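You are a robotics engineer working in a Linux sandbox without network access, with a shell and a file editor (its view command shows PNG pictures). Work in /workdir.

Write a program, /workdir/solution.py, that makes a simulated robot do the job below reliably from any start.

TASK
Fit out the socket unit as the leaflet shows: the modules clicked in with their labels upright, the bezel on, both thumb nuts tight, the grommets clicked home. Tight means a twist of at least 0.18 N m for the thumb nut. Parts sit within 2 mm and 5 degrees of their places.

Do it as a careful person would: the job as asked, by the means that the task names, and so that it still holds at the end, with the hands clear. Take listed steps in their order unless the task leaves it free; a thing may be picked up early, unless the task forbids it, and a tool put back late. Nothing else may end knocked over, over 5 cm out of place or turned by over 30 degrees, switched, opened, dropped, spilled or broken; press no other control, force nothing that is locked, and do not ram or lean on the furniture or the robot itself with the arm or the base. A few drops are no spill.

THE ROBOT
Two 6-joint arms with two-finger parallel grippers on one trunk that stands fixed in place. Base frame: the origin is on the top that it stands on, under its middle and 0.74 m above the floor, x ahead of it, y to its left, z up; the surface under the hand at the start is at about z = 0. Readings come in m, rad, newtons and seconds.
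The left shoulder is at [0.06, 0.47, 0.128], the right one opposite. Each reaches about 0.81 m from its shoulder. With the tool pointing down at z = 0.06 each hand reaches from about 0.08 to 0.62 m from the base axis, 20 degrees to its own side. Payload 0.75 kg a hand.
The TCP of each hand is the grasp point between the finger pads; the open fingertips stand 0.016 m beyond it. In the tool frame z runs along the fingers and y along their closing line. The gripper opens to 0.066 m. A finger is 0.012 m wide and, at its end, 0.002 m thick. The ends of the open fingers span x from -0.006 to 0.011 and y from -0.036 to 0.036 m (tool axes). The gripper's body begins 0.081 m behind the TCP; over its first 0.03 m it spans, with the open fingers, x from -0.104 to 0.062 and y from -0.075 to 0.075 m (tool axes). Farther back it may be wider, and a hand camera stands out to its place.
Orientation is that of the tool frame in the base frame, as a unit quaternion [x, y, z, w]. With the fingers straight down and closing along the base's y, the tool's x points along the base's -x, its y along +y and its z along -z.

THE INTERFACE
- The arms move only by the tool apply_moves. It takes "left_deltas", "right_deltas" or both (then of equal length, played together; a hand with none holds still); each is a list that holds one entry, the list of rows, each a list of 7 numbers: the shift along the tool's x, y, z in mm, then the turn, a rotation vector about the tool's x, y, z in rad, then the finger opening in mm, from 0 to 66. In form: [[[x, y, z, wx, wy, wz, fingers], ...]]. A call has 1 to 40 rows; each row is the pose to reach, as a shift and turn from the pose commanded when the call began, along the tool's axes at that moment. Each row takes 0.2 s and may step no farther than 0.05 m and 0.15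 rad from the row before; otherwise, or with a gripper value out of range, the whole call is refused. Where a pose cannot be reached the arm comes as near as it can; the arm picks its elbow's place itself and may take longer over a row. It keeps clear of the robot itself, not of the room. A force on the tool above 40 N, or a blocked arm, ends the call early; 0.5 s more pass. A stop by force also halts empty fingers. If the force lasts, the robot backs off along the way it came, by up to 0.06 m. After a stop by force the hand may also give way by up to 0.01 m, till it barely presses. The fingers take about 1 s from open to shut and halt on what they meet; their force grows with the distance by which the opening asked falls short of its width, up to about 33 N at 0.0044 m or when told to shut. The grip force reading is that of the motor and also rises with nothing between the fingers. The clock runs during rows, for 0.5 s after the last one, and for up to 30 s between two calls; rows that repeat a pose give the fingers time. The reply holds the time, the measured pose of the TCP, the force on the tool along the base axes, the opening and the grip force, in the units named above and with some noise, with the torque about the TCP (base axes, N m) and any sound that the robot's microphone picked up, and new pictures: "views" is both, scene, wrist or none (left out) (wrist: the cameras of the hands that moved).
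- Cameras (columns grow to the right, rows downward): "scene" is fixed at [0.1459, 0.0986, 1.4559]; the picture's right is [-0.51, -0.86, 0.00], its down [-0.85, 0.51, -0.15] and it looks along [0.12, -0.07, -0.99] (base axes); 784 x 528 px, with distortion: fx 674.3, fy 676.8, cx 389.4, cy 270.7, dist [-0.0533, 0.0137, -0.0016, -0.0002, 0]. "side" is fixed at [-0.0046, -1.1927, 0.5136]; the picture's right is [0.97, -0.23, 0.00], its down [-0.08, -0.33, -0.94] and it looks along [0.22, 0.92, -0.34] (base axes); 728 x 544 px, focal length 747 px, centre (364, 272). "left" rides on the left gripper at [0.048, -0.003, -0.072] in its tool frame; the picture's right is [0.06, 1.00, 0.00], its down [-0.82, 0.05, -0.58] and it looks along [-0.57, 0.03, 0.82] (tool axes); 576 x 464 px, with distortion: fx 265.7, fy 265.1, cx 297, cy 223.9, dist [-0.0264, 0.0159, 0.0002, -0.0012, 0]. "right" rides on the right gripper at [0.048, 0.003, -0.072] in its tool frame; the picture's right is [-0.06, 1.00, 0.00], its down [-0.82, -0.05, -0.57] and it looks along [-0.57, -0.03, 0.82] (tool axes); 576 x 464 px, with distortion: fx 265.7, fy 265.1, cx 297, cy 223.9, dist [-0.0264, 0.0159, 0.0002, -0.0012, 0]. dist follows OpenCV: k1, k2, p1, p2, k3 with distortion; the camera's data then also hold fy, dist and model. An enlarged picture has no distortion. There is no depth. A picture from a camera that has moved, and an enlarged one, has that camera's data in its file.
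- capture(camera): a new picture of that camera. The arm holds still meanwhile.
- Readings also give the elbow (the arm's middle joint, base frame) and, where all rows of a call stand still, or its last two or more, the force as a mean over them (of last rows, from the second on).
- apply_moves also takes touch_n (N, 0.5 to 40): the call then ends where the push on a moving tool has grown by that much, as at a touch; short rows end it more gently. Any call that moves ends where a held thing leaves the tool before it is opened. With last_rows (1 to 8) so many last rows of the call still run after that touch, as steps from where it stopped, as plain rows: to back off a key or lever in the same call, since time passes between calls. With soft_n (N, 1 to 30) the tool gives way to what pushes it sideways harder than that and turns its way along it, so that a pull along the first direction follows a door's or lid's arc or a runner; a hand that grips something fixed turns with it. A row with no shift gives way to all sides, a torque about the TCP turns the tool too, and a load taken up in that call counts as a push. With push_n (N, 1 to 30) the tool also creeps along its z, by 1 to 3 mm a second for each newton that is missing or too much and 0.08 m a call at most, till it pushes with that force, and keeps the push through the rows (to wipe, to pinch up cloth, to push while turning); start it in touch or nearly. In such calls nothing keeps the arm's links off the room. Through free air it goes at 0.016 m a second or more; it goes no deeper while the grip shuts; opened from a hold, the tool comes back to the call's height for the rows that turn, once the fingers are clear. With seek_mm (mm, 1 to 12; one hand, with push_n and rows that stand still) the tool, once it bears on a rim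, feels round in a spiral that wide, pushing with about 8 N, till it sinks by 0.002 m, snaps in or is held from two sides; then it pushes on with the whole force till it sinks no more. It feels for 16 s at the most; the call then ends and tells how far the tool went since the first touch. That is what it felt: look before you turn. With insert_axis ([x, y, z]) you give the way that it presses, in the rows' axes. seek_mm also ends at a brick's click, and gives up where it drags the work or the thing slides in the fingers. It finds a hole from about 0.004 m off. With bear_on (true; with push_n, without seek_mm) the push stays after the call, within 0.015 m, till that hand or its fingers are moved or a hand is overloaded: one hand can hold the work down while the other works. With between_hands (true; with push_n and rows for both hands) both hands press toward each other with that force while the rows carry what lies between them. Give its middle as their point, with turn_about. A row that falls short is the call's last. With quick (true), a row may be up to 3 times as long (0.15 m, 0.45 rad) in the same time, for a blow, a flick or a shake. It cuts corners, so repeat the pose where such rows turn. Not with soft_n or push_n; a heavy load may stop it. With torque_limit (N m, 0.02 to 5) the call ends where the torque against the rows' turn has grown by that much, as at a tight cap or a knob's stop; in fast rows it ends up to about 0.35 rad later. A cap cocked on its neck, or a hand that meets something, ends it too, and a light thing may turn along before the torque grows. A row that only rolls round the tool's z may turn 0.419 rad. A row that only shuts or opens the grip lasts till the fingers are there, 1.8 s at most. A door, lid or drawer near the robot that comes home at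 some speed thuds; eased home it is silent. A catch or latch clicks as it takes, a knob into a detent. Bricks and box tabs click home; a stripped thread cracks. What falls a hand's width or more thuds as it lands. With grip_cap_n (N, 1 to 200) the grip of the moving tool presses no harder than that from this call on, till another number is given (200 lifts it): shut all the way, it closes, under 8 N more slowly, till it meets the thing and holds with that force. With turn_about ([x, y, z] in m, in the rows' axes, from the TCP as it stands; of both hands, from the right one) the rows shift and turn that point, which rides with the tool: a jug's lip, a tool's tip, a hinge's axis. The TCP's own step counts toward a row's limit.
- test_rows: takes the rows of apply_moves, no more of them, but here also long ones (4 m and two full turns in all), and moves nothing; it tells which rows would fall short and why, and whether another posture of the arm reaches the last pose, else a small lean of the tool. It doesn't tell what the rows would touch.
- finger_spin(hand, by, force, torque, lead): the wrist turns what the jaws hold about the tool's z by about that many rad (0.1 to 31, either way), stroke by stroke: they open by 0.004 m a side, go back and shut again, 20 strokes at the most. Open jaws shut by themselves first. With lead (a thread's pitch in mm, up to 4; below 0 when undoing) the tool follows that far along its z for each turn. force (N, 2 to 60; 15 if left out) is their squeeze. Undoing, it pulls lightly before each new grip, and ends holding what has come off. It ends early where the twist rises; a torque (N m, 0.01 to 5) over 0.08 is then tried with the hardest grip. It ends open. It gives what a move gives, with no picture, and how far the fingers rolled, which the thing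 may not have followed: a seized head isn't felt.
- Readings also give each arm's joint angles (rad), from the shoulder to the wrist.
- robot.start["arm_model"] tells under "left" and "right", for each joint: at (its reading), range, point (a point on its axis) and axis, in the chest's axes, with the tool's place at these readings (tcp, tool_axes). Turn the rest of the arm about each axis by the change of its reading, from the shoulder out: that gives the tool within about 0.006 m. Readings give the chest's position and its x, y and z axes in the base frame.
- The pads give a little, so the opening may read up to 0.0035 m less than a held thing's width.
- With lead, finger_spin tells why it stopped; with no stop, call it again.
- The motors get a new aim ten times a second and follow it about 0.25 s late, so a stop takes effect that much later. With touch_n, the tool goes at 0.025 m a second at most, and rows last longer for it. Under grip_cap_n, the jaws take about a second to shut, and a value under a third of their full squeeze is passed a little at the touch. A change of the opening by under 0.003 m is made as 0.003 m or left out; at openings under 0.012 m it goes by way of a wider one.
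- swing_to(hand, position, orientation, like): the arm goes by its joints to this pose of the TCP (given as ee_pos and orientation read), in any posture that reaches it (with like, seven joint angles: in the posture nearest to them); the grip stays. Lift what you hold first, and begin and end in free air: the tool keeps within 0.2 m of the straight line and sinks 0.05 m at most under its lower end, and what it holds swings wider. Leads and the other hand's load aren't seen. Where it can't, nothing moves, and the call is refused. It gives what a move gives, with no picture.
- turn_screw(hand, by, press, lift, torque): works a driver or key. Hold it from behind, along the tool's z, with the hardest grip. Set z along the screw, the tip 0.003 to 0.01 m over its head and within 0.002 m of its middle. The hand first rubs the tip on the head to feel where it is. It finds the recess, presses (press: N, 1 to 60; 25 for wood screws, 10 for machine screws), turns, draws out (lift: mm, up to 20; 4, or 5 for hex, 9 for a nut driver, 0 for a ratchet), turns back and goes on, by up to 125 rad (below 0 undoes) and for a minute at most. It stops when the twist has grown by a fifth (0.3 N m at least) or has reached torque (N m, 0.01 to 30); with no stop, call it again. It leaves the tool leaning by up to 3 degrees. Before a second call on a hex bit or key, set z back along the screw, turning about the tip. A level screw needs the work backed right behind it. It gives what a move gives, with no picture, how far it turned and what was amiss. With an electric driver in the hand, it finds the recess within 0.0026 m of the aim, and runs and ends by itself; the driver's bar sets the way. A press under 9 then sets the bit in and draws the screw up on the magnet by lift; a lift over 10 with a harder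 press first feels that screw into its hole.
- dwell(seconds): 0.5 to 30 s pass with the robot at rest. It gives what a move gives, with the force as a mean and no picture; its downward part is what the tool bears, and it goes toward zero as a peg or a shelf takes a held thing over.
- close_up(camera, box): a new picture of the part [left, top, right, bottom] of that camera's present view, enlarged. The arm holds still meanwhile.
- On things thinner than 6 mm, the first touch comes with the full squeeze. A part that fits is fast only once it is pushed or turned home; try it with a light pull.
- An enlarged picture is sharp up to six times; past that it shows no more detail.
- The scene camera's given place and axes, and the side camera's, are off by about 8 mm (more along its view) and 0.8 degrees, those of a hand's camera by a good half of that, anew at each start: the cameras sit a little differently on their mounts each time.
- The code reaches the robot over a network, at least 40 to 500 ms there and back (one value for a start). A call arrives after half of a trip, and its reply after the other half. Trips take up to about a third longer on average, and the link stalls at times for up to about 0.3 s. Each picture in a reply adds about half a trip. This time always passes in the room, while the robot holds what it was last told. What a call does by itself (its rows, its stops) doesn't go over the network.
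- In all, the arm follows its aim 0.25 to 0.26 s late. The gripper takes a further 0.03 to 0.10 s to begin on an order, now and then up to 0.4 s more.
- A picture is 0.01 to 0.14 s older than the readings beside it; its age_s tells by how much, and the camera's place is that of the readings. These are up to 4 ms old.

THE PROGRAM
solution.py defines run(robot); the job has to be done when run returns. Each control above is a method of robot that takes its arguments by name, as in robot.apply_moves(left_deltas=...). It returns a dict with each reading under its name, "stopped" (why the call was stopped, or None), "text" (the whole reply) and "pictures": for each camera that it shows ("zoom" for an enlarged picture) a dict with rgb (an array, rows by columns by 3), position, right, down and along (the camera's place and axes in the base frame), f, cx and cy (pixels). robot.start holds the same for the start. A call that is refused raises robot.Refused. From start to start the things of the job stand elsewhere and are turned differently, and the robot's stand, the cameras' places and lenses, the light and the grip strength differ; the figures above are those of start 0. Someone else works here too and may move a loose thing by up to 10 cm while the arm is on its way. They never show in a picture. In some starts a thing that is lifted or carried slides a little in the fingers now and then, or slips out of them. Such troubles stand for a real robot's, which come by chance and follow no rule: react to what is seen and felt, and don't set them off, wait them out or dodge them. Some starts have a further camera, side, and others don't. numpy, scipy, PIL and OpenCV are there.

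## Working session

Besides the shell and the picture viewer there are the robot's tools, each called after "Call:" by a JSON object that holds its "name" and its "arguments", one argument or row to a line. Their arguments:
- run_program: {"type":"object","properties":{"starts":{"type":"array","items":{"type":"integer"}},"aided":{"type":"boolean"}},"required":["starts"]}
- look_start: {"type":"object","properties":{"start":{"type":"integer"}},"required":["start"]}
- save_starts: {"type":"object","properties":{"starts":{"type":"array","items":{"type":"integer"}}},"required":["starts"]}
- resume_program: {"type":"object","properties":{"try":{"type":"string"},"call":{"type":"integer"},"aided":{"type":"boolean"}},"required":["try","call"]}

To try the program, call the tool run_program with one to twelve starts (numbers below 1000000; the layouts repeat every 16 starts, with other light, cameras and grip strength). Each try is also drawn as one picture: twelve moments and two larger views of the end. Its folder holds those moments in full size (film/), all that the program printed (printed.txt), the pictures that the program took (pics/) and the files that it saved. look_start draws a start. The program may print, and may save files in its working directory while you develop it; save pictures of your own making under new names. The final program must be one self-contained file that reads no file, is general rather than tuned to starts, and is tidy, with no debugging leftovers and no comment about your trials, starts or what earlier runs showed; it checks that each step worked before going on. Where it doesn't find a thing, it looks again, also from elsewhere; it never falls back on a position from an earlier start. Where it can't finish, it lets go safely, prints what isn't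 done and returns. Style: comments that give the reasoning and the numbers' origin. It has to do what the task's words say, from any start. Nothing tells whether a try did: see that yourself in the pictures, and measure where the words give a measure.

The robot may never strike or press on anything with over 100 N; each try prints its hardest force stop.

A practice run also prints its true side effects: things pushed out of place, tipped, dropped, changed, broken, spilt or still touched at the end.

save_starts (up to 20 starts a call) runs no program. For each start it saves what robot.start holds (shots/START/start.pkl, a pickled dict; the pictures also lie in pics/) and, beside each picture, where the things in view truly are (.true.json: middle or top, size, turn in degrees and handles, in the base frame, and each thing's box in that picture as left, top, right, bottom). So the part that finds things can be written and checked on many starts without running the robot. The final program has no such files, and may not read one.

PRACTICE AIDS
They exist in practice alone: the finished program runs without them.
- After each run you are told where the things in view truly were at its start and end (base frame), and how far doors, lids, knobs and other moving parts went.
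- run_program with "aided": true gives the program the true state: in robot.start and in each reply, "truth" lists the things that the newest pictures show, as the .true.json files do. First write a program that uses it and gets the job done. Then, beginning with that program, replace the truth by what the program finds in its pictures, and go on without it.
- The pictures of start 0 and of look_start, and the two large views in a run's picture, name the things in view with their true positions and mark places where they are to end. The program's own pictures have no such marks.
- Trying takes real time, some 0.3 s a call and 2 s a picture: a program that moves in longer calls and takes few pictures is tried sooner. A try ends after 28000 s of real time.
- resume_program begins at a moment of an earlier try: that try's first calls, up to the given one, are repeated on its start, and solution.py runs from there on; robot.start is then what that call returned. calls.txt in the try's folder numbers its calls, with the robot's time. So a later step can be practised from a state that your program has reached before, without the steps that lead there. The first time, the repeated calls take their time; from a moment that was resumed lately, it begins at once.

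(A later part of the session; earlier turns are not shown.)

Call:
{"name": "run_program", "arguments": {
  "starts": [79,80,81,82,83,84,85,86,87,88,89,91]
}}

```text
start 79: the program ran to its end; ended at 1433 s after 919 calls; force stops 5, the hardest at 41 N; side effects: none; picture: runs/042_start79/film.png
truly, at the start (base frame, m): socket unit housing middle [0.175, 0.0, 0.033], turned -90.0 degrees; bezel middle [0.343, 0.025, 0.019], turned -98.0 degrees; mains socket module middle [0.038, 0.175, 0.02], turned 151.0 degrees; mains socket module middle [0.219, 0.311, 0.02], turned 94.0 degrees; switch module middle [0.382, 0.273, 0.02], turned 157.0 degrees; charging module middle [0.314, -0.268, 0.011], turned 22.0 degrees; laptop module middle [0.38, -0.191, 0.011], turned 157.0 degrees; video module middle [0.286, 0.297, 0.011], turned -161.0 degrees; network module middle [0.076, -0.337, 0.011], turned -69.0 degrees; network module middle [0.231, -0.352, 0.011], turned 138.0 degrees; audio module middle [0.144, -0.243, 0.011], turned -100.0 degrees; thumb nut middle [0.078, -0.104, 0.007], turned -76.0 degrees; cable grommet middle [0.213, 0.223, 0.014], turned -112.0 degrees; thumb nut middle [0.41, -0.273, 0.007], turned -17.0 degrees; cable grommet middle [0.424, 0.373, 0.014], turned 114.0 degrees; bezel rest middle [0.343, 0.025, 0.007], turned -98.0 degrees
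truly, at the end (base frame, m): socket unit housing middle [0.175, 0.0, 0.033], turned -90.0 degrees; bezel middle [0.343, 0.025, 0.019], turned -98.0 degrees; mains socket module middle [0.199, 0.046, 0.035], turned 90.0 degrees; mains socket module middle [0.199, 0.0, 0.035], turned 90.0 degrees; switch module middle [0.199, -0.046, 0.035], turned -90.0 degrees; charging module middle [0.152, 0.058, 0.035], turned -90.0 degrees; laptop module middle [0.152, 0.035, 0.035], turned -90.0 degrees; video module middle [0.152, 0.012, 0.035], turned -90.0 degrees; network module middle [0.149, -0.012, 0.053], turned -89.0 degrees; network module middle [0.231, -0.352, 0.011], turned 138.0 degrees; audio module middle [0.144, -0.243, 0.011], turned -100.0 degrees; thumb nut middle [0.078, -0.104, 0.007], turned -76.0 degrees; cable grommet middle [0.213, 0.223, 0.014], turned -112.0 degrees; thumb nut middle [0.41, -0.273, 0.007], turned -17.0 degrees; cable grommet middle [0.424, 0.373, 0.014], turned 114.0 degrees; trunking carton middle [0.57, -0.43, 0.055], turned -88.0 degrees
Trying anew: the blue network module has caught on its way in.
Not done: blue network module, yellow network module, audio module, bezel, first thumb nut, second thumb nut, first grommet, second grommet.

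start 80: the program ran to its end; ended at 1678 s after 782 calls; force stops 0; side effects: none; picture: runs/042_start80/film.png
truly, at the start (base frame, m): socket unit housing middle [0.206, -0.048, 0.033], turned 140.0 degrees; bezel middle [0.458, 0.002, 0.019], turned -80.0 degrees; mains socket module middle [0.275, 0.257, 0.02], turned -133.0 degrees; mains socket module middle [0.38, 0.399, 0.02], turned -104.0 degrees; switch module middle [0.354, 0.245, 0.02], turned 59.0 degrees; charging module middle [0.387, -0.336, 0.011], turned -89.0 degrees; laptop module middle [0.476, -0.189, 0.011], turned 85.0 degrees; video module middle [0.458, 0.206, 0.011], turned -99.0 degrees; network module middle [0.241, -0.355, 0.011], turned 166.0 degrees; network module middle [0.248, -0.265, 0.011], turned -1.0 degrees; audio module middle [0.463, -0.319, 0.011], turned -67.0 degrees; thumb nut middle [0.127, -0.274, 0.007], turned 79.0 degrees; cable grommet middle [0.527, 0.295, 0.014], turned -19.0 degrees; thumb nut middle [0.42, -0.388, 0.007], turned 173.0 degrees; cable grommet middle [0.294, 0.121, 0.014], turned 79.0 degrees; bezel rest middle [0.458, 0.002, 0.007], turned -80.0 degrees
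truly, at the end (base frame, m): socket unit housing middle [0.206, -0.049, 0.033], turned 140.0 degrees; bezel middle [0.458, 0.002, 0.019], turned -80.0 degrees; mains socket module middle [0.227, -0.096, 0.035], turned 140.0 degrees; mains socket module middle [0.191, -0.067, 0.035], turned 140.0 degrees; switch module middle [0.156, -0.037, 0.035], turned 140.0 degrees; charging module middle [0.265, -0.067, 0.035], turned 140.0 degrees; laptop module middle [0.248, -0.053, 0.035], turned 140.0 degrees; video module middle [0.23, -0.038, 0.035], turned 140.0 degrees; network module middle [0.212, -0.023, 0.035], turned 140.0 degrees; network module middle [0.193, -0.011, 0.057], turned 140.0 degrees; audio module middle [0.463, -0.319, 0.011], turned -67.0 degrees; thumb nut middle [0.127, -0.274, 0.007], turned 79.0 degrees; cable grommet middle [0.527, 0.295, 0.014], turned -19.0 degrees; thumb nut middle [0.42, -0.388, 0.007], turned 173.0 degrees; cable grommet middle [0.294, 0.121, 0.014], turned 79.0 degrees
Trying anew: the housing isn't where it was.
Trying anew: the housing isn't where it was.
Trying anew: the housing isn't where it was.
Trying anew: the housing isn't where it was.
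Trying anew: the housing isn't where it was.
Trying anew: the housing isn't where it was.
Trying anew: the housing isn't where it was.
Trying anew: the housing isn't where it was.
Trying anew: the housing isn't where it was.
Trying anew: the housing isn't where it was.
Trying anew: the housing isn't where it was.
Trying anew: the housing isn't where it was.
Trying anew: the housing isn't where it was.
Trying anew: the housing isn't where it was.
Trying anew: the housing isn't where it was.
Trying anew: the housing isn't where it was.
Not done: yellow network module, audio module, bezel, first thumb nut, second thumb nut, first grommet, second grommet.

start 81: the program ran to its end; ended at 2001 s after 1082 calls; force stops 0; side effects: none; picture: runs/042_start81/film.png
truly, at the start (base frame, m): socket unit housing middle [0.235, -0.08, 0.033], turned -88.0 degrees; bezel middle [0.46, -0.16, 0.019], turned -79.0 degrees; mains socket module middle [0.368, 0.058, 0.02], turned 4.0 degrees; mains socket module middle [0.225, 0.126, 0.02], turned 81.0 degrees; switch module middle [0.34, 0.282, 0.02], turned -88.0 degrees; charging module middle [0.366, -0.526, 0.011], turned -54.0 degrees; laptop module middle [0.213, -0.351, 0.011], turned -91.0 degrees; video module middle [0.431, 0.142, 0.011], turned -37.0 degrees; network module middle [0.285, -0.279, 0.011], turned 37.0 degrees; network module middle [0.47, -0.47, 0.011], turned 169.0 degrees; audio module middle [0.098, -0.239, 0.011], turned 37.0 degrees; thumb nut middle [0.421, -0.351, 0.007], turned -179.0 degrees; cable grommet middle [0.454, 0.052, 0.014], turned 45.0 degrees; thumb nut middle [0.404, -0.449, 0.007], turned 90.0 degrees; cable grommet middle [0.541, 0.091, 0.014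], turned 140.0 degrees; bezel rest middle [0.46, -0.16, 0.007], turned -79.0 degrees
truly, at the end (base frame, m): socket unit housing middle [0.235, -0.08, 0.033], turned -88.0 degrees; bezel middle [0.234, -0.08, 0.05], turned -88.0 degrees; mains socket module middle [0.257, -0.033, 0.035], turned -88.0 degrees; mains socket module middle [0.258, -0.079, 0.035], turned 92.0 degrees; switch module middle [0.26, -0.125, 0.035], turned -88.0 degrees; charging module middle [0.209, -0.023, 0.035], turned -88.0 degrees; laptop module middle [0.21, -0.046, 0.035], turned -88.0 degrees; video module middle [0.211, -0.069, 0.035], turned -88.0 degrees; network module middle [0.212, -0.092, 0.035], turned -88.0 degrees; network module middle [0.212, -0.115, 0.035], turned -88.0 degrees; audio module middle [0.213, -0.138, 0.035], turned -88.0 degrees; thumb nut middle [0.207, -0.181, 0.061], turned -157.0 degrees; cable grommet middle [0.258, 0.021, 0.049], turned 44.0 degrees; thumb nut middle [0.201, 0.019, 0.061], turned 108.0 degrees; cable grommet middle [0.264, -0.179, 0.049], turned 66.0 degrees
The socket unit is fitted out.

start 82: the program ran to its end; ended at 2335 s after 1124 calls; force stops 1, the hardest at 42 N; side effects: none; picture: runs/042_start82/film.png
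truly, at the start (base frame, m): socket unit housing middle [0.164, 0.053, 0.033], turned 76.0 degrees; bezel middle [0.424, 0.091, 0.019], turned -93.0 degrees; mains socket module middle [0.47, 0.398, 0.02], turned -162.0 degrees; mains socket module middle [0.115, 0.269, 0.02], turned -70.0 degrees; switch module middle [0.343, 0.307, 0.02], turned -9.0 degrees; charging module middle [0.368, -0.133, 0.011], turned 59.0 degrees; laptop module middle [0.283, -0.128, 0.011], turned -156.0 degrees; video module middle [0.323, 0.383, 0.011], turned 155.0 degrees; network module middle [0.368, -0.232, 0.011], turned 144.0 degrees; network module middle [0.091, -0.287, 0.011], turned -86.0 degrees; audio module middle [0.089, -0.13, 0.011], turned 22.0 degrees; thumb nut middle [0.281, -0.266, 0.007], turned 41.0 degrees; cable grommet middle [0.493, 0.284, 0.014], turned -70.0 degrees; thumb nut middle [0.337, -0.336, 0.007], turned -133.0 degrees; cable grommet middle [0.273, 0.3, 0.014], turned -32.0 degrees; module carton middle [0.625, 0.48, 0.055], turned -93.0 degrees
truly, at the end (base frame, m): socket unit housing middle [0.164, 0.054, 0.033], turned 76.0 degrees; bezel middle [0.165, 0.054, 0.05], turned 76.0 degrees; mains socket module middle [0.141, 0.059, 0.035], turned 76.0 degrees; mains socket module middle [0.13, 0.015, 0.035], turned -104.0 degrees; switch module middle [0.153, 0.104, 0.035], turned 76.0 degrees; charging module middle [0.173, -0.008, 0.035], turned 76.0 degrees; laptop module middle [0.179, 0.014, 0.035], turned 76.0 degrees; video module middle [0.184, 0.037, 0.035], turned 76.0 degrees; network module middle [0.19, 0.059, 0.035], turned 76.0 degrees; network module middle [0.195, 0.081, 0.035], turned 76.0 degrees; audio module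 middle [0.201, 0.104, 0.035], turned 76.0 degrees; thumb nut middle [0.219, 0.143, 0.061], turned 37.0 degrees; cable grommet middle [0.114, -0.037, 0.049], turned -170.0 degrees; thumb nut middle [0.17, -0.051, 0.061], turned -158.0 degrees; cable grommet middle [0.163, 0.157, 0.049], turned -70.0 degrees
The socket unit is fitted out.

start 83: the program ran to its end; ended at 1789 s after 1033 calls; force stops 0; side effects: none; picture: runs/042_start83/film.png
truly, at the start (base frame, m): socket unit housing middle [0.176, -0.068, 0.033], turned -88.0 degrees; bezel middle [0.443, 0.035, 0.019], turned -82.0 degrees; mains socket module middle [0.377, 0.246, 0.02], turned 48.0 degrees; mains socket module middle [0.133, 0.144, 0.02], turned 52.0 degrees; switch module middle [0.203, 0.386, 0.02], turned -108.0 degrees; charging module middle [0.472, -0.408, 0.011], turned -67.0 degrees; laptop module middle [0.402, -0.168, 0.011], turned 78.0 degrees; video module middle [0.136, 0.256, 0.011], turned 6.0 degrees; network module middle [0.486, -0.242, 0.011], turned 99.0 degrees; network module middle [0.374, -0.31, 0.011], turned 103.0 degrees; audio module middle [0.273, -0.366, 0.011], turned -167.0 degrees; thumb nut middle [0.328, -0.148, 0.007], turned -82.0 degrees; cable grommet middle [0.295, 0.135, 0.014], turned 7.0 degrees; thumb nut middle [0.337, -0.222, 0.007], turned -56.0 degrees; cable grommet middle [0.511, 0.336, 0.014], turned -96.0 degrees; bezel rest middle [0.443, 0.035, 0.007], turned -82.0 degrees
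truly, at the end (base frame, m): socket unit housing middle [0.176, -0.068, 0.033], turned -88.0 degrees; bezel middle [0.177, -0.068, 0.05], turned -88.0 degrees; mains socket module middle [0.2, -0.067, 0.035], turned 92.0 degrees; mains socket module middle [0.198, -0.021, 0.035], turned 92.0 degrees; switch module middle [0.201, -0.113, 0.035], turned -88.0 degrees; charging module middle [0.151, -0.012, 0.035], turned -88.0 degrees; laptop module middle [0.151, -0.035, 0.035], turned -88.0 degrees; video module middle [0.152, -0.058, 0.035], turned -88.0 degrees; network module middle [0.153, -0.081, 0.035], turned -88.0 degrees; network module middle [0.154, -0.104, 0.035], turned -88.0 degrees; audio module middle [0.155, -0.127, 0.035], turned -88.0 degrees; thumb nut middle [0.149, -0.169, 0.061], turned -111.0 degrees; cable grommet middle [0.199, 0.033, 0.049], turned 18.0 degrees; thumb nut middle [0.142, 0.031, 0.061], turned -101.0 degrees; cable grommet middle [0.206, -0.167, 0.049], turned 158.0 degrees
The socket unit is fitted out.

start 84: the program ran to its end; ended at 2197 s after 1082 calls; force stops 1, the hardest at 42 N; side effects: none; picture: runs/042_start84/film.png
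truly, at the start (base frame, m): socket unit housing middle [0.128, 0.05, 0.033], turned -90.0 degrees; bezel middle [0.406, -0.023, 0.019], turned -83.0 degrees; mains socket module middle [0.056, 0.238, 0.02], turned 152.0 degrees; mains socket module middle [0.244, 0.345, 0.02], turned -175.0 degrees; switch module middle [0.474, 0.185, 0.02], turned 70.0 degrees; charging module middle [0.28, -0.159, 0.011], turned 87.0 degrees; laptop module middle [0.428, -0.401, 0.011], turned 109.0 degrees; video module middle [0.358, 0.208, 0.011], turned -2.0 degrees; network module middle [0.159, -0.325, 0.011], turned -152.0 degrees; network module middle [0.274, 0.049, 0.011], turned 90.0 degrees; audio module middle [0.318, -0.259, 0.011], turned -51.0 degrees; thumb nut middle [0.466, -0.264, 0.007], turned -158.0 degrees; cable grommet middle [0.443, 0.365, 0.014], turned -153.0 degrees; thumb nut middle [0.175, -0.131, 0.007], turned -161.0 degrees; cable grommet middle [0.366, 0.269, 0.014], turned -97.0 degrees; bezel rest middle [0.406, -0.023, 0.007], turned -83.0 degrees
truly, at the end (base frame, m): socket unit housing middle [0.128, 0.047, 0.033], turned -89.0 degrees; bezel middle [0.128, 0.046, 0.05], turned -89.0 degrees; mains socket module middle [0.151, 0.093, 0.035], turned 91.0 degrees; mains socket module middle [0.152, 0.047, 0.035], turned 91.0 degrees; switch module middle [0.153, 0.001, 0.035], turned -89.0 degrees; charging module middle [0.104, 0.104, 0.035], turned -89.0 degrees; laptop module middle [0.104, 0.081, 0.035], turned -89.0 degrees; video module middle [0.105, 0.058, 0.035], turned -89.0 degrees; network module middle [0.105, 0.035, 0.035], turned -89.0 degrees; network module middle [0.105, 0.012, 0.035], turned -89.0 degrees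; audio module middle [0.106, -0.011, 0.035], turned -89.0 degrees; thumb nut middle [0.099, -0.054, 0.061], turned -82.0 degrees; cable grommet middle [0.152, 0.147, 0.049], turned 146.0 degrees; thumb nut middle [0.095, 0.146, 0.061], turned -27.0 degrees; cable grommet middle [0.156, -0.053, 0.049], turned -154.0 degrees
The socket unit is fitted out.

start 85: the program ran to its end; ended at 2026 s after 1206 calls; force stops 2, the hardest at 46 N; side effects: none; picture: runs/042_start85/film.png
truly, at the start (base frame, m): socket unit housing middle [0.171, -0.148, 0.033], turned 85.0 degrees; bezel middle [0.456, -0.051, 0.019], turned -89.0 degrees; mains socket module middle [0.462, 0.365, 0.02], turned 78.0 degrees; mains socket module middle [0.227, 0.238, 0.02], turned -173.0 degrees; switch module middle [0.207, 0.084, 0.02], turned -44.0 degrees; charging module middle [0.301, -0.266, 0.011], turned 26.0 degrees; laptop module middle [0.174, -0.351, 0.011], turned -137.0 degrees; video module middle [0.451, 0.183, 0.011], turned 171.0 degrees; network module middle [0.55, -0.228, 0.011], turned -53.0 degrees; network module middle [0.318, -0.156, 0.011], turned -144.0 degrees; audio module middle [0.309, -0.021, 0.011], turned 100.0 degrees; thumb nut middle [0.353, -0.42, 0.007], turned -24.0 degrees; cable grommet middle [0.316, 0.04, 0.014], turned 52.0 degrees; thumb nut middle [0.51, -0.307, 0.007], turned -19.0 degrees; cable grommet middle [0.294, 0.125, 0.014], turned -3.0 degrees; bezel rest middle [0.456, -0.051, 0.007], turned -89.0 degrees
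truly, at the end (base frame, m): socket unit housing middle [0.17, -0.15, 0.033], turned 85.0 degrees; bezel middle [0.17, -0.15, 0.05], turned 85.0 degrees; mains socket module middle [0.147, -0.147, 0.035], turned -95.0 degrees; mains socket module middle [0.143, -0.193, 0.035], turned 85.0 degrees; switch module middle [0.151, -0.102, 0.035], turned 85.0 degrees; charging module middle [0.188, -0.209, 0.035], turned 85.0 degrees; laptop module middle [0.191, -0.186, 0.035], turned 85.0 degrees; video module middle [0.193, -0.163, 0.035], turned 85.0 degrees; network module middle [0.195, -0.14, 0.035], turned 85.0 degrees; network module middle [0.197, -0.117, 0.035], turned 85.0 degrees; audio module middle [0.199, -0.095, 0.035], turned 85.0 degrees; thumb nut middle [0.192, -0.252, 0.061], turned -9.0 degrees; cable grommet middle [0.154, -0.048, 0.049], turned -1.0 degrees; thumb nut middle [0.211, -0.053, 0.061], turned -63.0 degrees; cable grommet middle [0.135, -0.247, 0.049], turned 17.0 degrees
Trying anew: the laptop module isn't where it was.
Trying anew: the bezel has caught on its way in.
Trying anew: the bezel met the rim of its place.
Trying anew: the bezel met the rim of its place.
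Trying anew: the right arm was stopped: stopped in row 5 (right hand): the held thing left the tool; the commanded pose is now the measured one.
Trying anew: the right arm was stopped: stopped in row 7 (right hand): the force on the tool passed its limit at 46 N (the readings are from after the stop); the commanded pose is now the measured one.
The socket unit is fitted out.

start 86: the program ran to its end; ended at 2020 s after 1121 calls; force stops 1, the hardest at 40 N; side effects: none; picture: runs/042_start86/film.png
truly, at the start (base frame, m): socket unit housing middle [0.195, 0.004, 0.033], turned -109.0 degrees; bezel middle [0.428, 0.084, 0.019], turned -92.0 degrees; mains socket module middle [0.2, 0.31, 0.02], turned -123.0 degrees; mains socket module middle [0.291, 0.321, 0.02], turned -24.0 degrees; switch module middle [0.289, 0.209, 0.02], turned 120.0 degrees; charging module middle [0.149, -0.316, 0.011], turned -72.0 degrees; laptop module middle [0.177, -0.215, 0.011], turned -115.0 degrees; video module middle [0.048, 0.119, 0.011], turned 104.0 degrees; network module middle [0.369, -0.122, 0.011], turned 61.0 degrees; network module middle [0.31, -0.326, 0.011], turned -142.0 degrees; audio module middle [0.49, -0.099, 0.011], turned -84.0 degrees; thumb nut middle [0.251, -0.186, 0.007], turned 72.0 degrees; cable grommet middle [0.395, 0.261, 0.014], turned -150.0 degrees; thumb nut middle [0.375, -0.225, 0.007], turned 137.0 degrees; cable grommet middle [0.29, 0.459, 0.014], turned 29.0 degrees; bezel rest middle [0.428, 0.084, 0.007], turned -92.0 degrees
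truly, at the end (base frame, m): socket unit housing middle [0.195, 0.004, 0.033], turned -109.0 degrees; bezel middle [0.194, 0.004, 0.05], turned -109.0 degrees; mains socket module middle [0.217, -0.004, 0.035], turned -109.0 degrees; mains socket module middle [0.232, 0.04, 0.035], turned -110.0 degrees; switch module middle [0.201, -0.047, 0.035], turned -110.0 degrees; charging module middle [0.191, 0.066, 0.035], turned -109.0 degrees; laptop module middle [0.184, 0.045, 0.035], turned -109.0 degrees; video module middle [0.176, 0.023, 0.035], turned -109.0 degrees; network module middle [0.169, 0.001, 0.035], turned -109.0 degrees; network module middle [0.161, -0.02, 0.035], turned -109.0 degrees; audio module middle [0.153, -0.042, 0.035], turned -109.0 degrees; thumb nut middle [0.132, -0.08, 0.061], turned 74.0 degrees; cable grommet middle [0.252, 0.09, 0.049], turned -180.0 degrees; thumb nut middle [0.199, 0.109, 0.061], turned 140.0 degrees; cable grommet middle [0.186, -0.099, 0.049], turned -59.0 degrees
Trying anew: the laptop module isn't where it was.
The socket unit is fitted out.

start 87: the program ran to its end; ended at 2235 s after 1204 calls; force stops 0; side effects: none; picture: runs/042_start87/film.png
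truly, at the start (base frame, m): socket unit housing middle [0.147, 0.015, 0.033], turned 97.0 degrees; bezel middle [0.421, 0.04, 0.019], turned -87.0 degrees; mains socket module middle [0.332, 0.367, 0.02], turned 9.0 degrees; mains socket module middle [0.374, 0.273, 0.02], turned -129.0 degrees; switch module middle [0.236, 0.227, 0.02], turned -135.0 degrees; charging module middle [0.177, -0.257, 0.011], turned 67.0 degrees; laptop module middle [0.279, -0.06, 0.011], turned 34.0 degrees; video module middle [0.41, 0.398, 0.011], turned 19.0 degrees; network module middle [0.242, -0.328, 0.011], turned 96.0 degrees; network module middle [0.319, -0.246, 0.011], turned 81.0 degrees; audio module middle [0.393, -0.344, 0.011], turned -175.0 degrees; thumb nut middle [0.074, -0.171, 0.007], turned 62.0 degrees; cable grommet middle [0.12, 0.238, 0.014], turned -99.0 degrees; thumb nut middle [0.344, -0.131, 0.007], turned -105.0 degrees; cable grommet middle [0.137, 0.3, 0.014], turned 142.0 degrees; bezel rest middle [0.421, 0.04, 0.007], turned -87.0 degrees
truly, at the end (base frame, m): socket unit housing middle [0.147, 0.015, 0.033], turned 97.0 degrees; bezel middle [0.147, 0.016, 0.05], turned 97.0 degrees; mains socket module middle [0.123, 0.012, 0.035], turned -83.0 degrees; mains socket module middle [0.129, -0.033, 0.035], turned 97.0 degrees; switch module middle [0.118, 0.058, 0.035], turned 98.0 degrees; charging module middle [0.177, -0.039, 0.035], turned 97.0 degrees; laptop module middle [0.175, -0.016, 0.035], turned 97.0 degrees; video module middle [0.172, 0.007, 0.035], turned 97.0 degrees; network module middle [0.169, 0.03, 0.035], turned 97.0 degrees; network module middle [0.166, 0.052, 0.035], turned 97.0 degrees; audio module middle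 [0.163, 0.075, 0.035], turned 97.0 degrees; thumb nut middle [0.19, -0.08, 0.061], turned -38.0 degrees; cable grommet middle [0.108, 0.111, 0.049], turned -97.0 degrees; thumb nut middle [0.165, 0.118, 0.061], turned -68.0 degrees; cable grommet middle [0.134, -0.087, 0.049], turned 174.0 degrees
Trying anew: the second thumb nut met the rim of its place.
The socket unit is fitted out.

start 88: the program ran to its end; ended at 2194 s after 1231 calls; force stops 0; side effects: none; picture: runs/042_start88/film.png
truly, at the start (base frame, m): socket unit housing middle [0.21, 0.065, 0.033], turned 89.0 degrees; bezel middle [0.428, 0.01, 0.019], turned -108.0 degrees; mains socket module middle [0.267, 0.436, 0.02], turned 3.0 degrees; mains socket module middle [0.105, 0.273, 0.02], turned -143.0 degrees; switch module middle [0.457, 0.479, 0.02], turned -73.0 degrees; charging module middle [0.167, -0.133, 0.011], turned 12.0 degrees; laptop module middle [0.461, -0.266, 0.011], turned 173.0 degrees; video module middle [0.289, 0.249, 0.011], turned -57.0 degrees; network module middle [0.312, -0.183, 0.011], turned 109.0 degrees; network module middle [0.49, -0.192, 0.011], turned -14.0 degrees; audio module middle [0.219, -0.279, 0.011], turned 49.0 degrees; thumb nut middle [0.239, -0.116, 0.007], turned -133.0 degrees; cable grommet middle [0.455, 0.245, 0.014], turned -6.0 degrees; thumb nut middle [0.403, -0.214, 0.007], turned 36.0 degrees; cable grommet middle [0.391, 0.253, 0.014], turned -62.0 degrees; bezel rest middle [0.428, 0.01, 0.007], turned -108.0 degrees
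truly, at the end (base frame, m): socket unit housing middle [0.21, 0.065, 0.033], turned 89.0 degrees; bezel middle [0.211, 0.065, 0.05], turned 89.0 degrees; mains socket module middle [0.187, 0.066, 0.035], turned -91.0 degrees; mains socket module middle [0.186, 0.02, 0.035], turned -91.0 degrees; switch module middle [0.187, 0.112, 0.035], turned 89.0 degrees; charging module middle [0.233, 0.007, 0.035], turned 89.0 degrees; laptop module middle [0.233, 0.03, 0.035], turned 89.0 degrees; video module middle [0.233, 0.053, 0.035], turned 89.0 degrees; network module middle [0.234, 0.076, 0.035], turned 89.0 degrees; network module middle [0.234, 0.099, 0.035], turned 89.0 degrees; audio module middle [0.235, 0.122, 0.035], turned 89.0 degrees; thumb nut middle [0.239, -0.035, 0.061], turned 125.0 degrees; cable grommet middle [0.182, -0.034, 0.049], turned -60.0 degrees; thumb nut middle [0.243, 0.165, 0.061], turned 55.0 degrees; cable grommet middle [0.186, 0.166, 0.049], turned -83.0 degrees
Trying anew: the right arm was stopped: stopped in row 4 (right hand): the held thing left the tool; the commanded pose is now the measured one.
The socket unit is fitted out.

start 89: the program ran to its end; ended at 2044 s after 1143 calls; force stops 0; side effects: none; picture: runs/042_start89/film.png
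truly, at the start (base frame, m): socket unit housing middle [0.232, -0.009, 0.033], turned -85.0 degrees; bezel middle [0.419, 0.064, 0.019], turned -95.0 degrees; mains socket module middle [0.144, 0.283, 0.02], turned 150.0 degrees; mains socket module middle [0.093, 0.117, 0.02], turned 50.0 degrees; switch module middle [0.401, 0.336, 0.02], turned -158.0 degrees; charging module middle [0.194, -0.255, 0.011], turned -8.0 degrees; laptop module middle [0.166, -0.353, 0.011], turned -12.0 degrees; video module middle [0.282, 0.191, 0.011], turned -44.0 degrees; network module middle [0.322, -0.213, 0.011], turned -137.0 degrees; network module middle [0.3, -0.38, 0.011], turned -101.0 degrees; audio module middle [0.461, -0.126, 0.011], turned -52.0 degrees; thumb nut middle [0.387, -0.148, 0.007], turned 77.0 degrees; cable grommet middle [0.394, 0.432, 0.014], turned 56.0 degrees; thumb nut middle [0.313, -0.283, 0.007], turned 155.0 degrees; cable grommet middle [0.312, 0.358, 0.014], turned -151.0 degrees; bezel rest middle [0.419, 0.064, 0.007], turned -95.0 degrees
truly, at the end (base frame, m): socket unit housing middle [0.231, -0.009, 0.033], turned -85.0 degrees; bezel middle [0.231, -0.009, 0.05], turned -85.0 degrees; mains socket module middle [0.255, -0.007, 0.035], turned 95.0 degrees; mains socket module middle [0.251, 0.039, 0.035], turned 95.0 degrees; switch module middle [0.259, -0.053, 0.035], turned -85.0 degrees; charging module middle [0.203, 0.046, 0.035], turned -85.0 degrees; laptop module middle [0.205, 0.023, 0.035], turned -85.0 degrees; video module middle [0.207, 0.001, 0.035], turned -85.0 degrees; network module middle [0.209, -0.022, 0.035], turned -85.0 degrees; network module middle [0.211, -0.045, 0.035], turned -85.0 degrees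; audio module middle [0.213, -0.068, 0.035], turned -85.0 degrees; thumb nut middle [0.209, -0.111, 0.061], turned 91.0 degrees; cable grommet middle [0.266, -0.106, 0.049], turned -40.0 degrees; thumb nut middle [0.192, 0.088, 0.061], turned -171.0 degrees; cable grommet middle [0.249, 0.093, 0.049], turned 170.0 degrees
Trying anew: the left arm fell short of its goal.
Trying anew: the first thumb nut has caught on its way in.
The socket unit is fitted out.

start 91: the program ran to its end; ended at 3483 s after 1472 calls; force stops 0; side effects: none; picture: runs/042_start91/film.png
truly, at the start (base frame, m): socket unit housing middle [0.209, 0.077, 0.033], turned -64.0 degrees; bezel middle [0.45, 0.112, 0.019], turned -89.0 degrees; mains socket module middle [0.243, 0.462, 0.02], turned -137.0 degrees; mains socket module middle [0.298, 0.297, 0.02], turned -91.0 degrees; switch module middle [0.37, 0.291, 0.02], turned -86.0 degrees; charging module middle [0.39, -0.066, 0.011], turned 3.0 degrees; laptop module middle [0.228, -0.275, 0.011], turned -77.0 degrees; video module middle [0.261, 0.38, 0.011], turned 15.0 degrees; network module middle [0.46, -0.083, 0.011], turned -168.0 degrees; network module middle [0.233, -0.192, 0.011], turned 64.0 degrees; audio module middle [0.301, -0.296, 0.011], turned -174.0 degrees; thumb nut middle [0.346, -0.137, 0.007], turned 87.0 degrees; cable grommet middle [0.171, 0.28, 0.014], turned -177.0 degrees; thumb nut middle [0.373, -0.227, 0.007], turned -98.0 degrees; cable grommet middle [0.461, 0.487, 0.014], turned 3.0 degrees; bezel rest middle [0.45, 0.112, 0.007], turned -89.0 degrees
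truly, at the end (base frame, m): socket unit housing middle [0.208, 0.077, 0.033], turned -64.0 degrees; bezel middle [0.208, 0.078, 0.05], turned -64.0 degrees; mains socket module middle [0.23, 0.088, 0.035], turned 116.0 degrees; mains socket module middle [0.209, 0.129, 0.035], turned -64.0 degrees; switch module middle [0.25, 0.046, 0.035], turned -64.0 degrees; charging module middle [0.162, 0.118, 0.035], turned -64.0 degrees; laptop module middle [0.172, 0.098, 0.035], turned -64.0 degrees; video module middle [0.182, 0.077, 0.035], turned -64.0 degrees; network module middle [0.192, 0.056, 0.035], turned -64.0 degrees; network module middle [0.203, 0.036, 0.035], turned -64.0 degrees; audio module middle [0.213, 0.015, 0.035], turned -64.0 degrees; thumb nut middle [0.136, 0.153, 0.061], turned 135.0 degrees; cable grommet middle [0.187, 0.178, 0.049], turned -174.0 degrees; thumb nut middle [0.225, -0.026, 0.061], turned -104.0 degrees; cable grommet middle [0.276, -0.001, 0.049], turned 34.0 degrees
The socket unit is fitted out.
```

```bash
cd /workdir; ls; ls runs | tail -15; wc -l src/*; cat tmp/seg.py; cat tmp/t1.py
```

```text
build.py
dev.py
ed.py
exp
pics
runs
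shots
solution.py
src
start0
tmp
tools_mont.py
041_start21
041_start22
041_start23
042_start79
042_start80
042_start81
042_start82
042_start83
042_start84
042_start85
042_start86
042_start87
042_start88
042_start89
042_start91
   178 src/a_geom.py
   345 src/b_see.py
    91 src/c_kin.py
   233 src/d_arm.py
   245 src/e_parts.py
   153 src/f_cal.py
   359 src/g_bench.py
   124 src/h_plan.py
   408 src/i_do.py
    16 src/j_run.py
  2152 total
import sys,re
run,pat=sys.argv[1],sys.argv[2]; L=open(run+'/out.txt',errors='ignore').read().split('\n'); seg=[]
full=len(sys.argv)>3
for l in L:
    seg.append(l)
    if l.startswith('=='):
        if re.search(pat,l):
            last=None;n=0
            for s in seg:
                if not full and re.match(r'\s+(\d+ (inspect|sight|proud|lying|measure_housing)|lined|stroke|twists|face|lower|press|MISS)',s): continue
                s=re.sub(r'\s+',' ',s)[:170]
                if s==last: n+=1; continue
                if n: print('   (x%d)'%(n+1))
                print(s); last=s; n=0
        seg=[]
import pickle,numpy as np,sys,re
np.set_printoptions(precision=3,suppress=True,linewidth=220)
L=pickle.load(open(sys.argv[1]+'/log.pkl','rb')); a,b=int(sys.argv[2]),int(sys.argv[3])
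for j,(n,k,r,dt) in list(enumerate(L,1))[a-1:b]:
    h=k.get('hand') or k.get('camera') or ('left' if 'left_deltas' in k else 'right')
    if n in('capture','close_up'): print(j,n,h); continue
    rows=k.get(h+'_deltas'); ex=' '.join(l for l in r['text'].split('\n') if not re.match(r'(left|right)[_ ]|chest|t:|truth|picture|stops so',l))[:330]
    print(j,r['t'],n[:5],h,(len(rows[0]),np.array(rows[0])[-1]) if rows else '',np.array(r[h+'_ee_pos']),np.delete(r[h+'_joint angles'],2),r[h+'_contact_force'],r[h+'_gripper_width'],ex)
```

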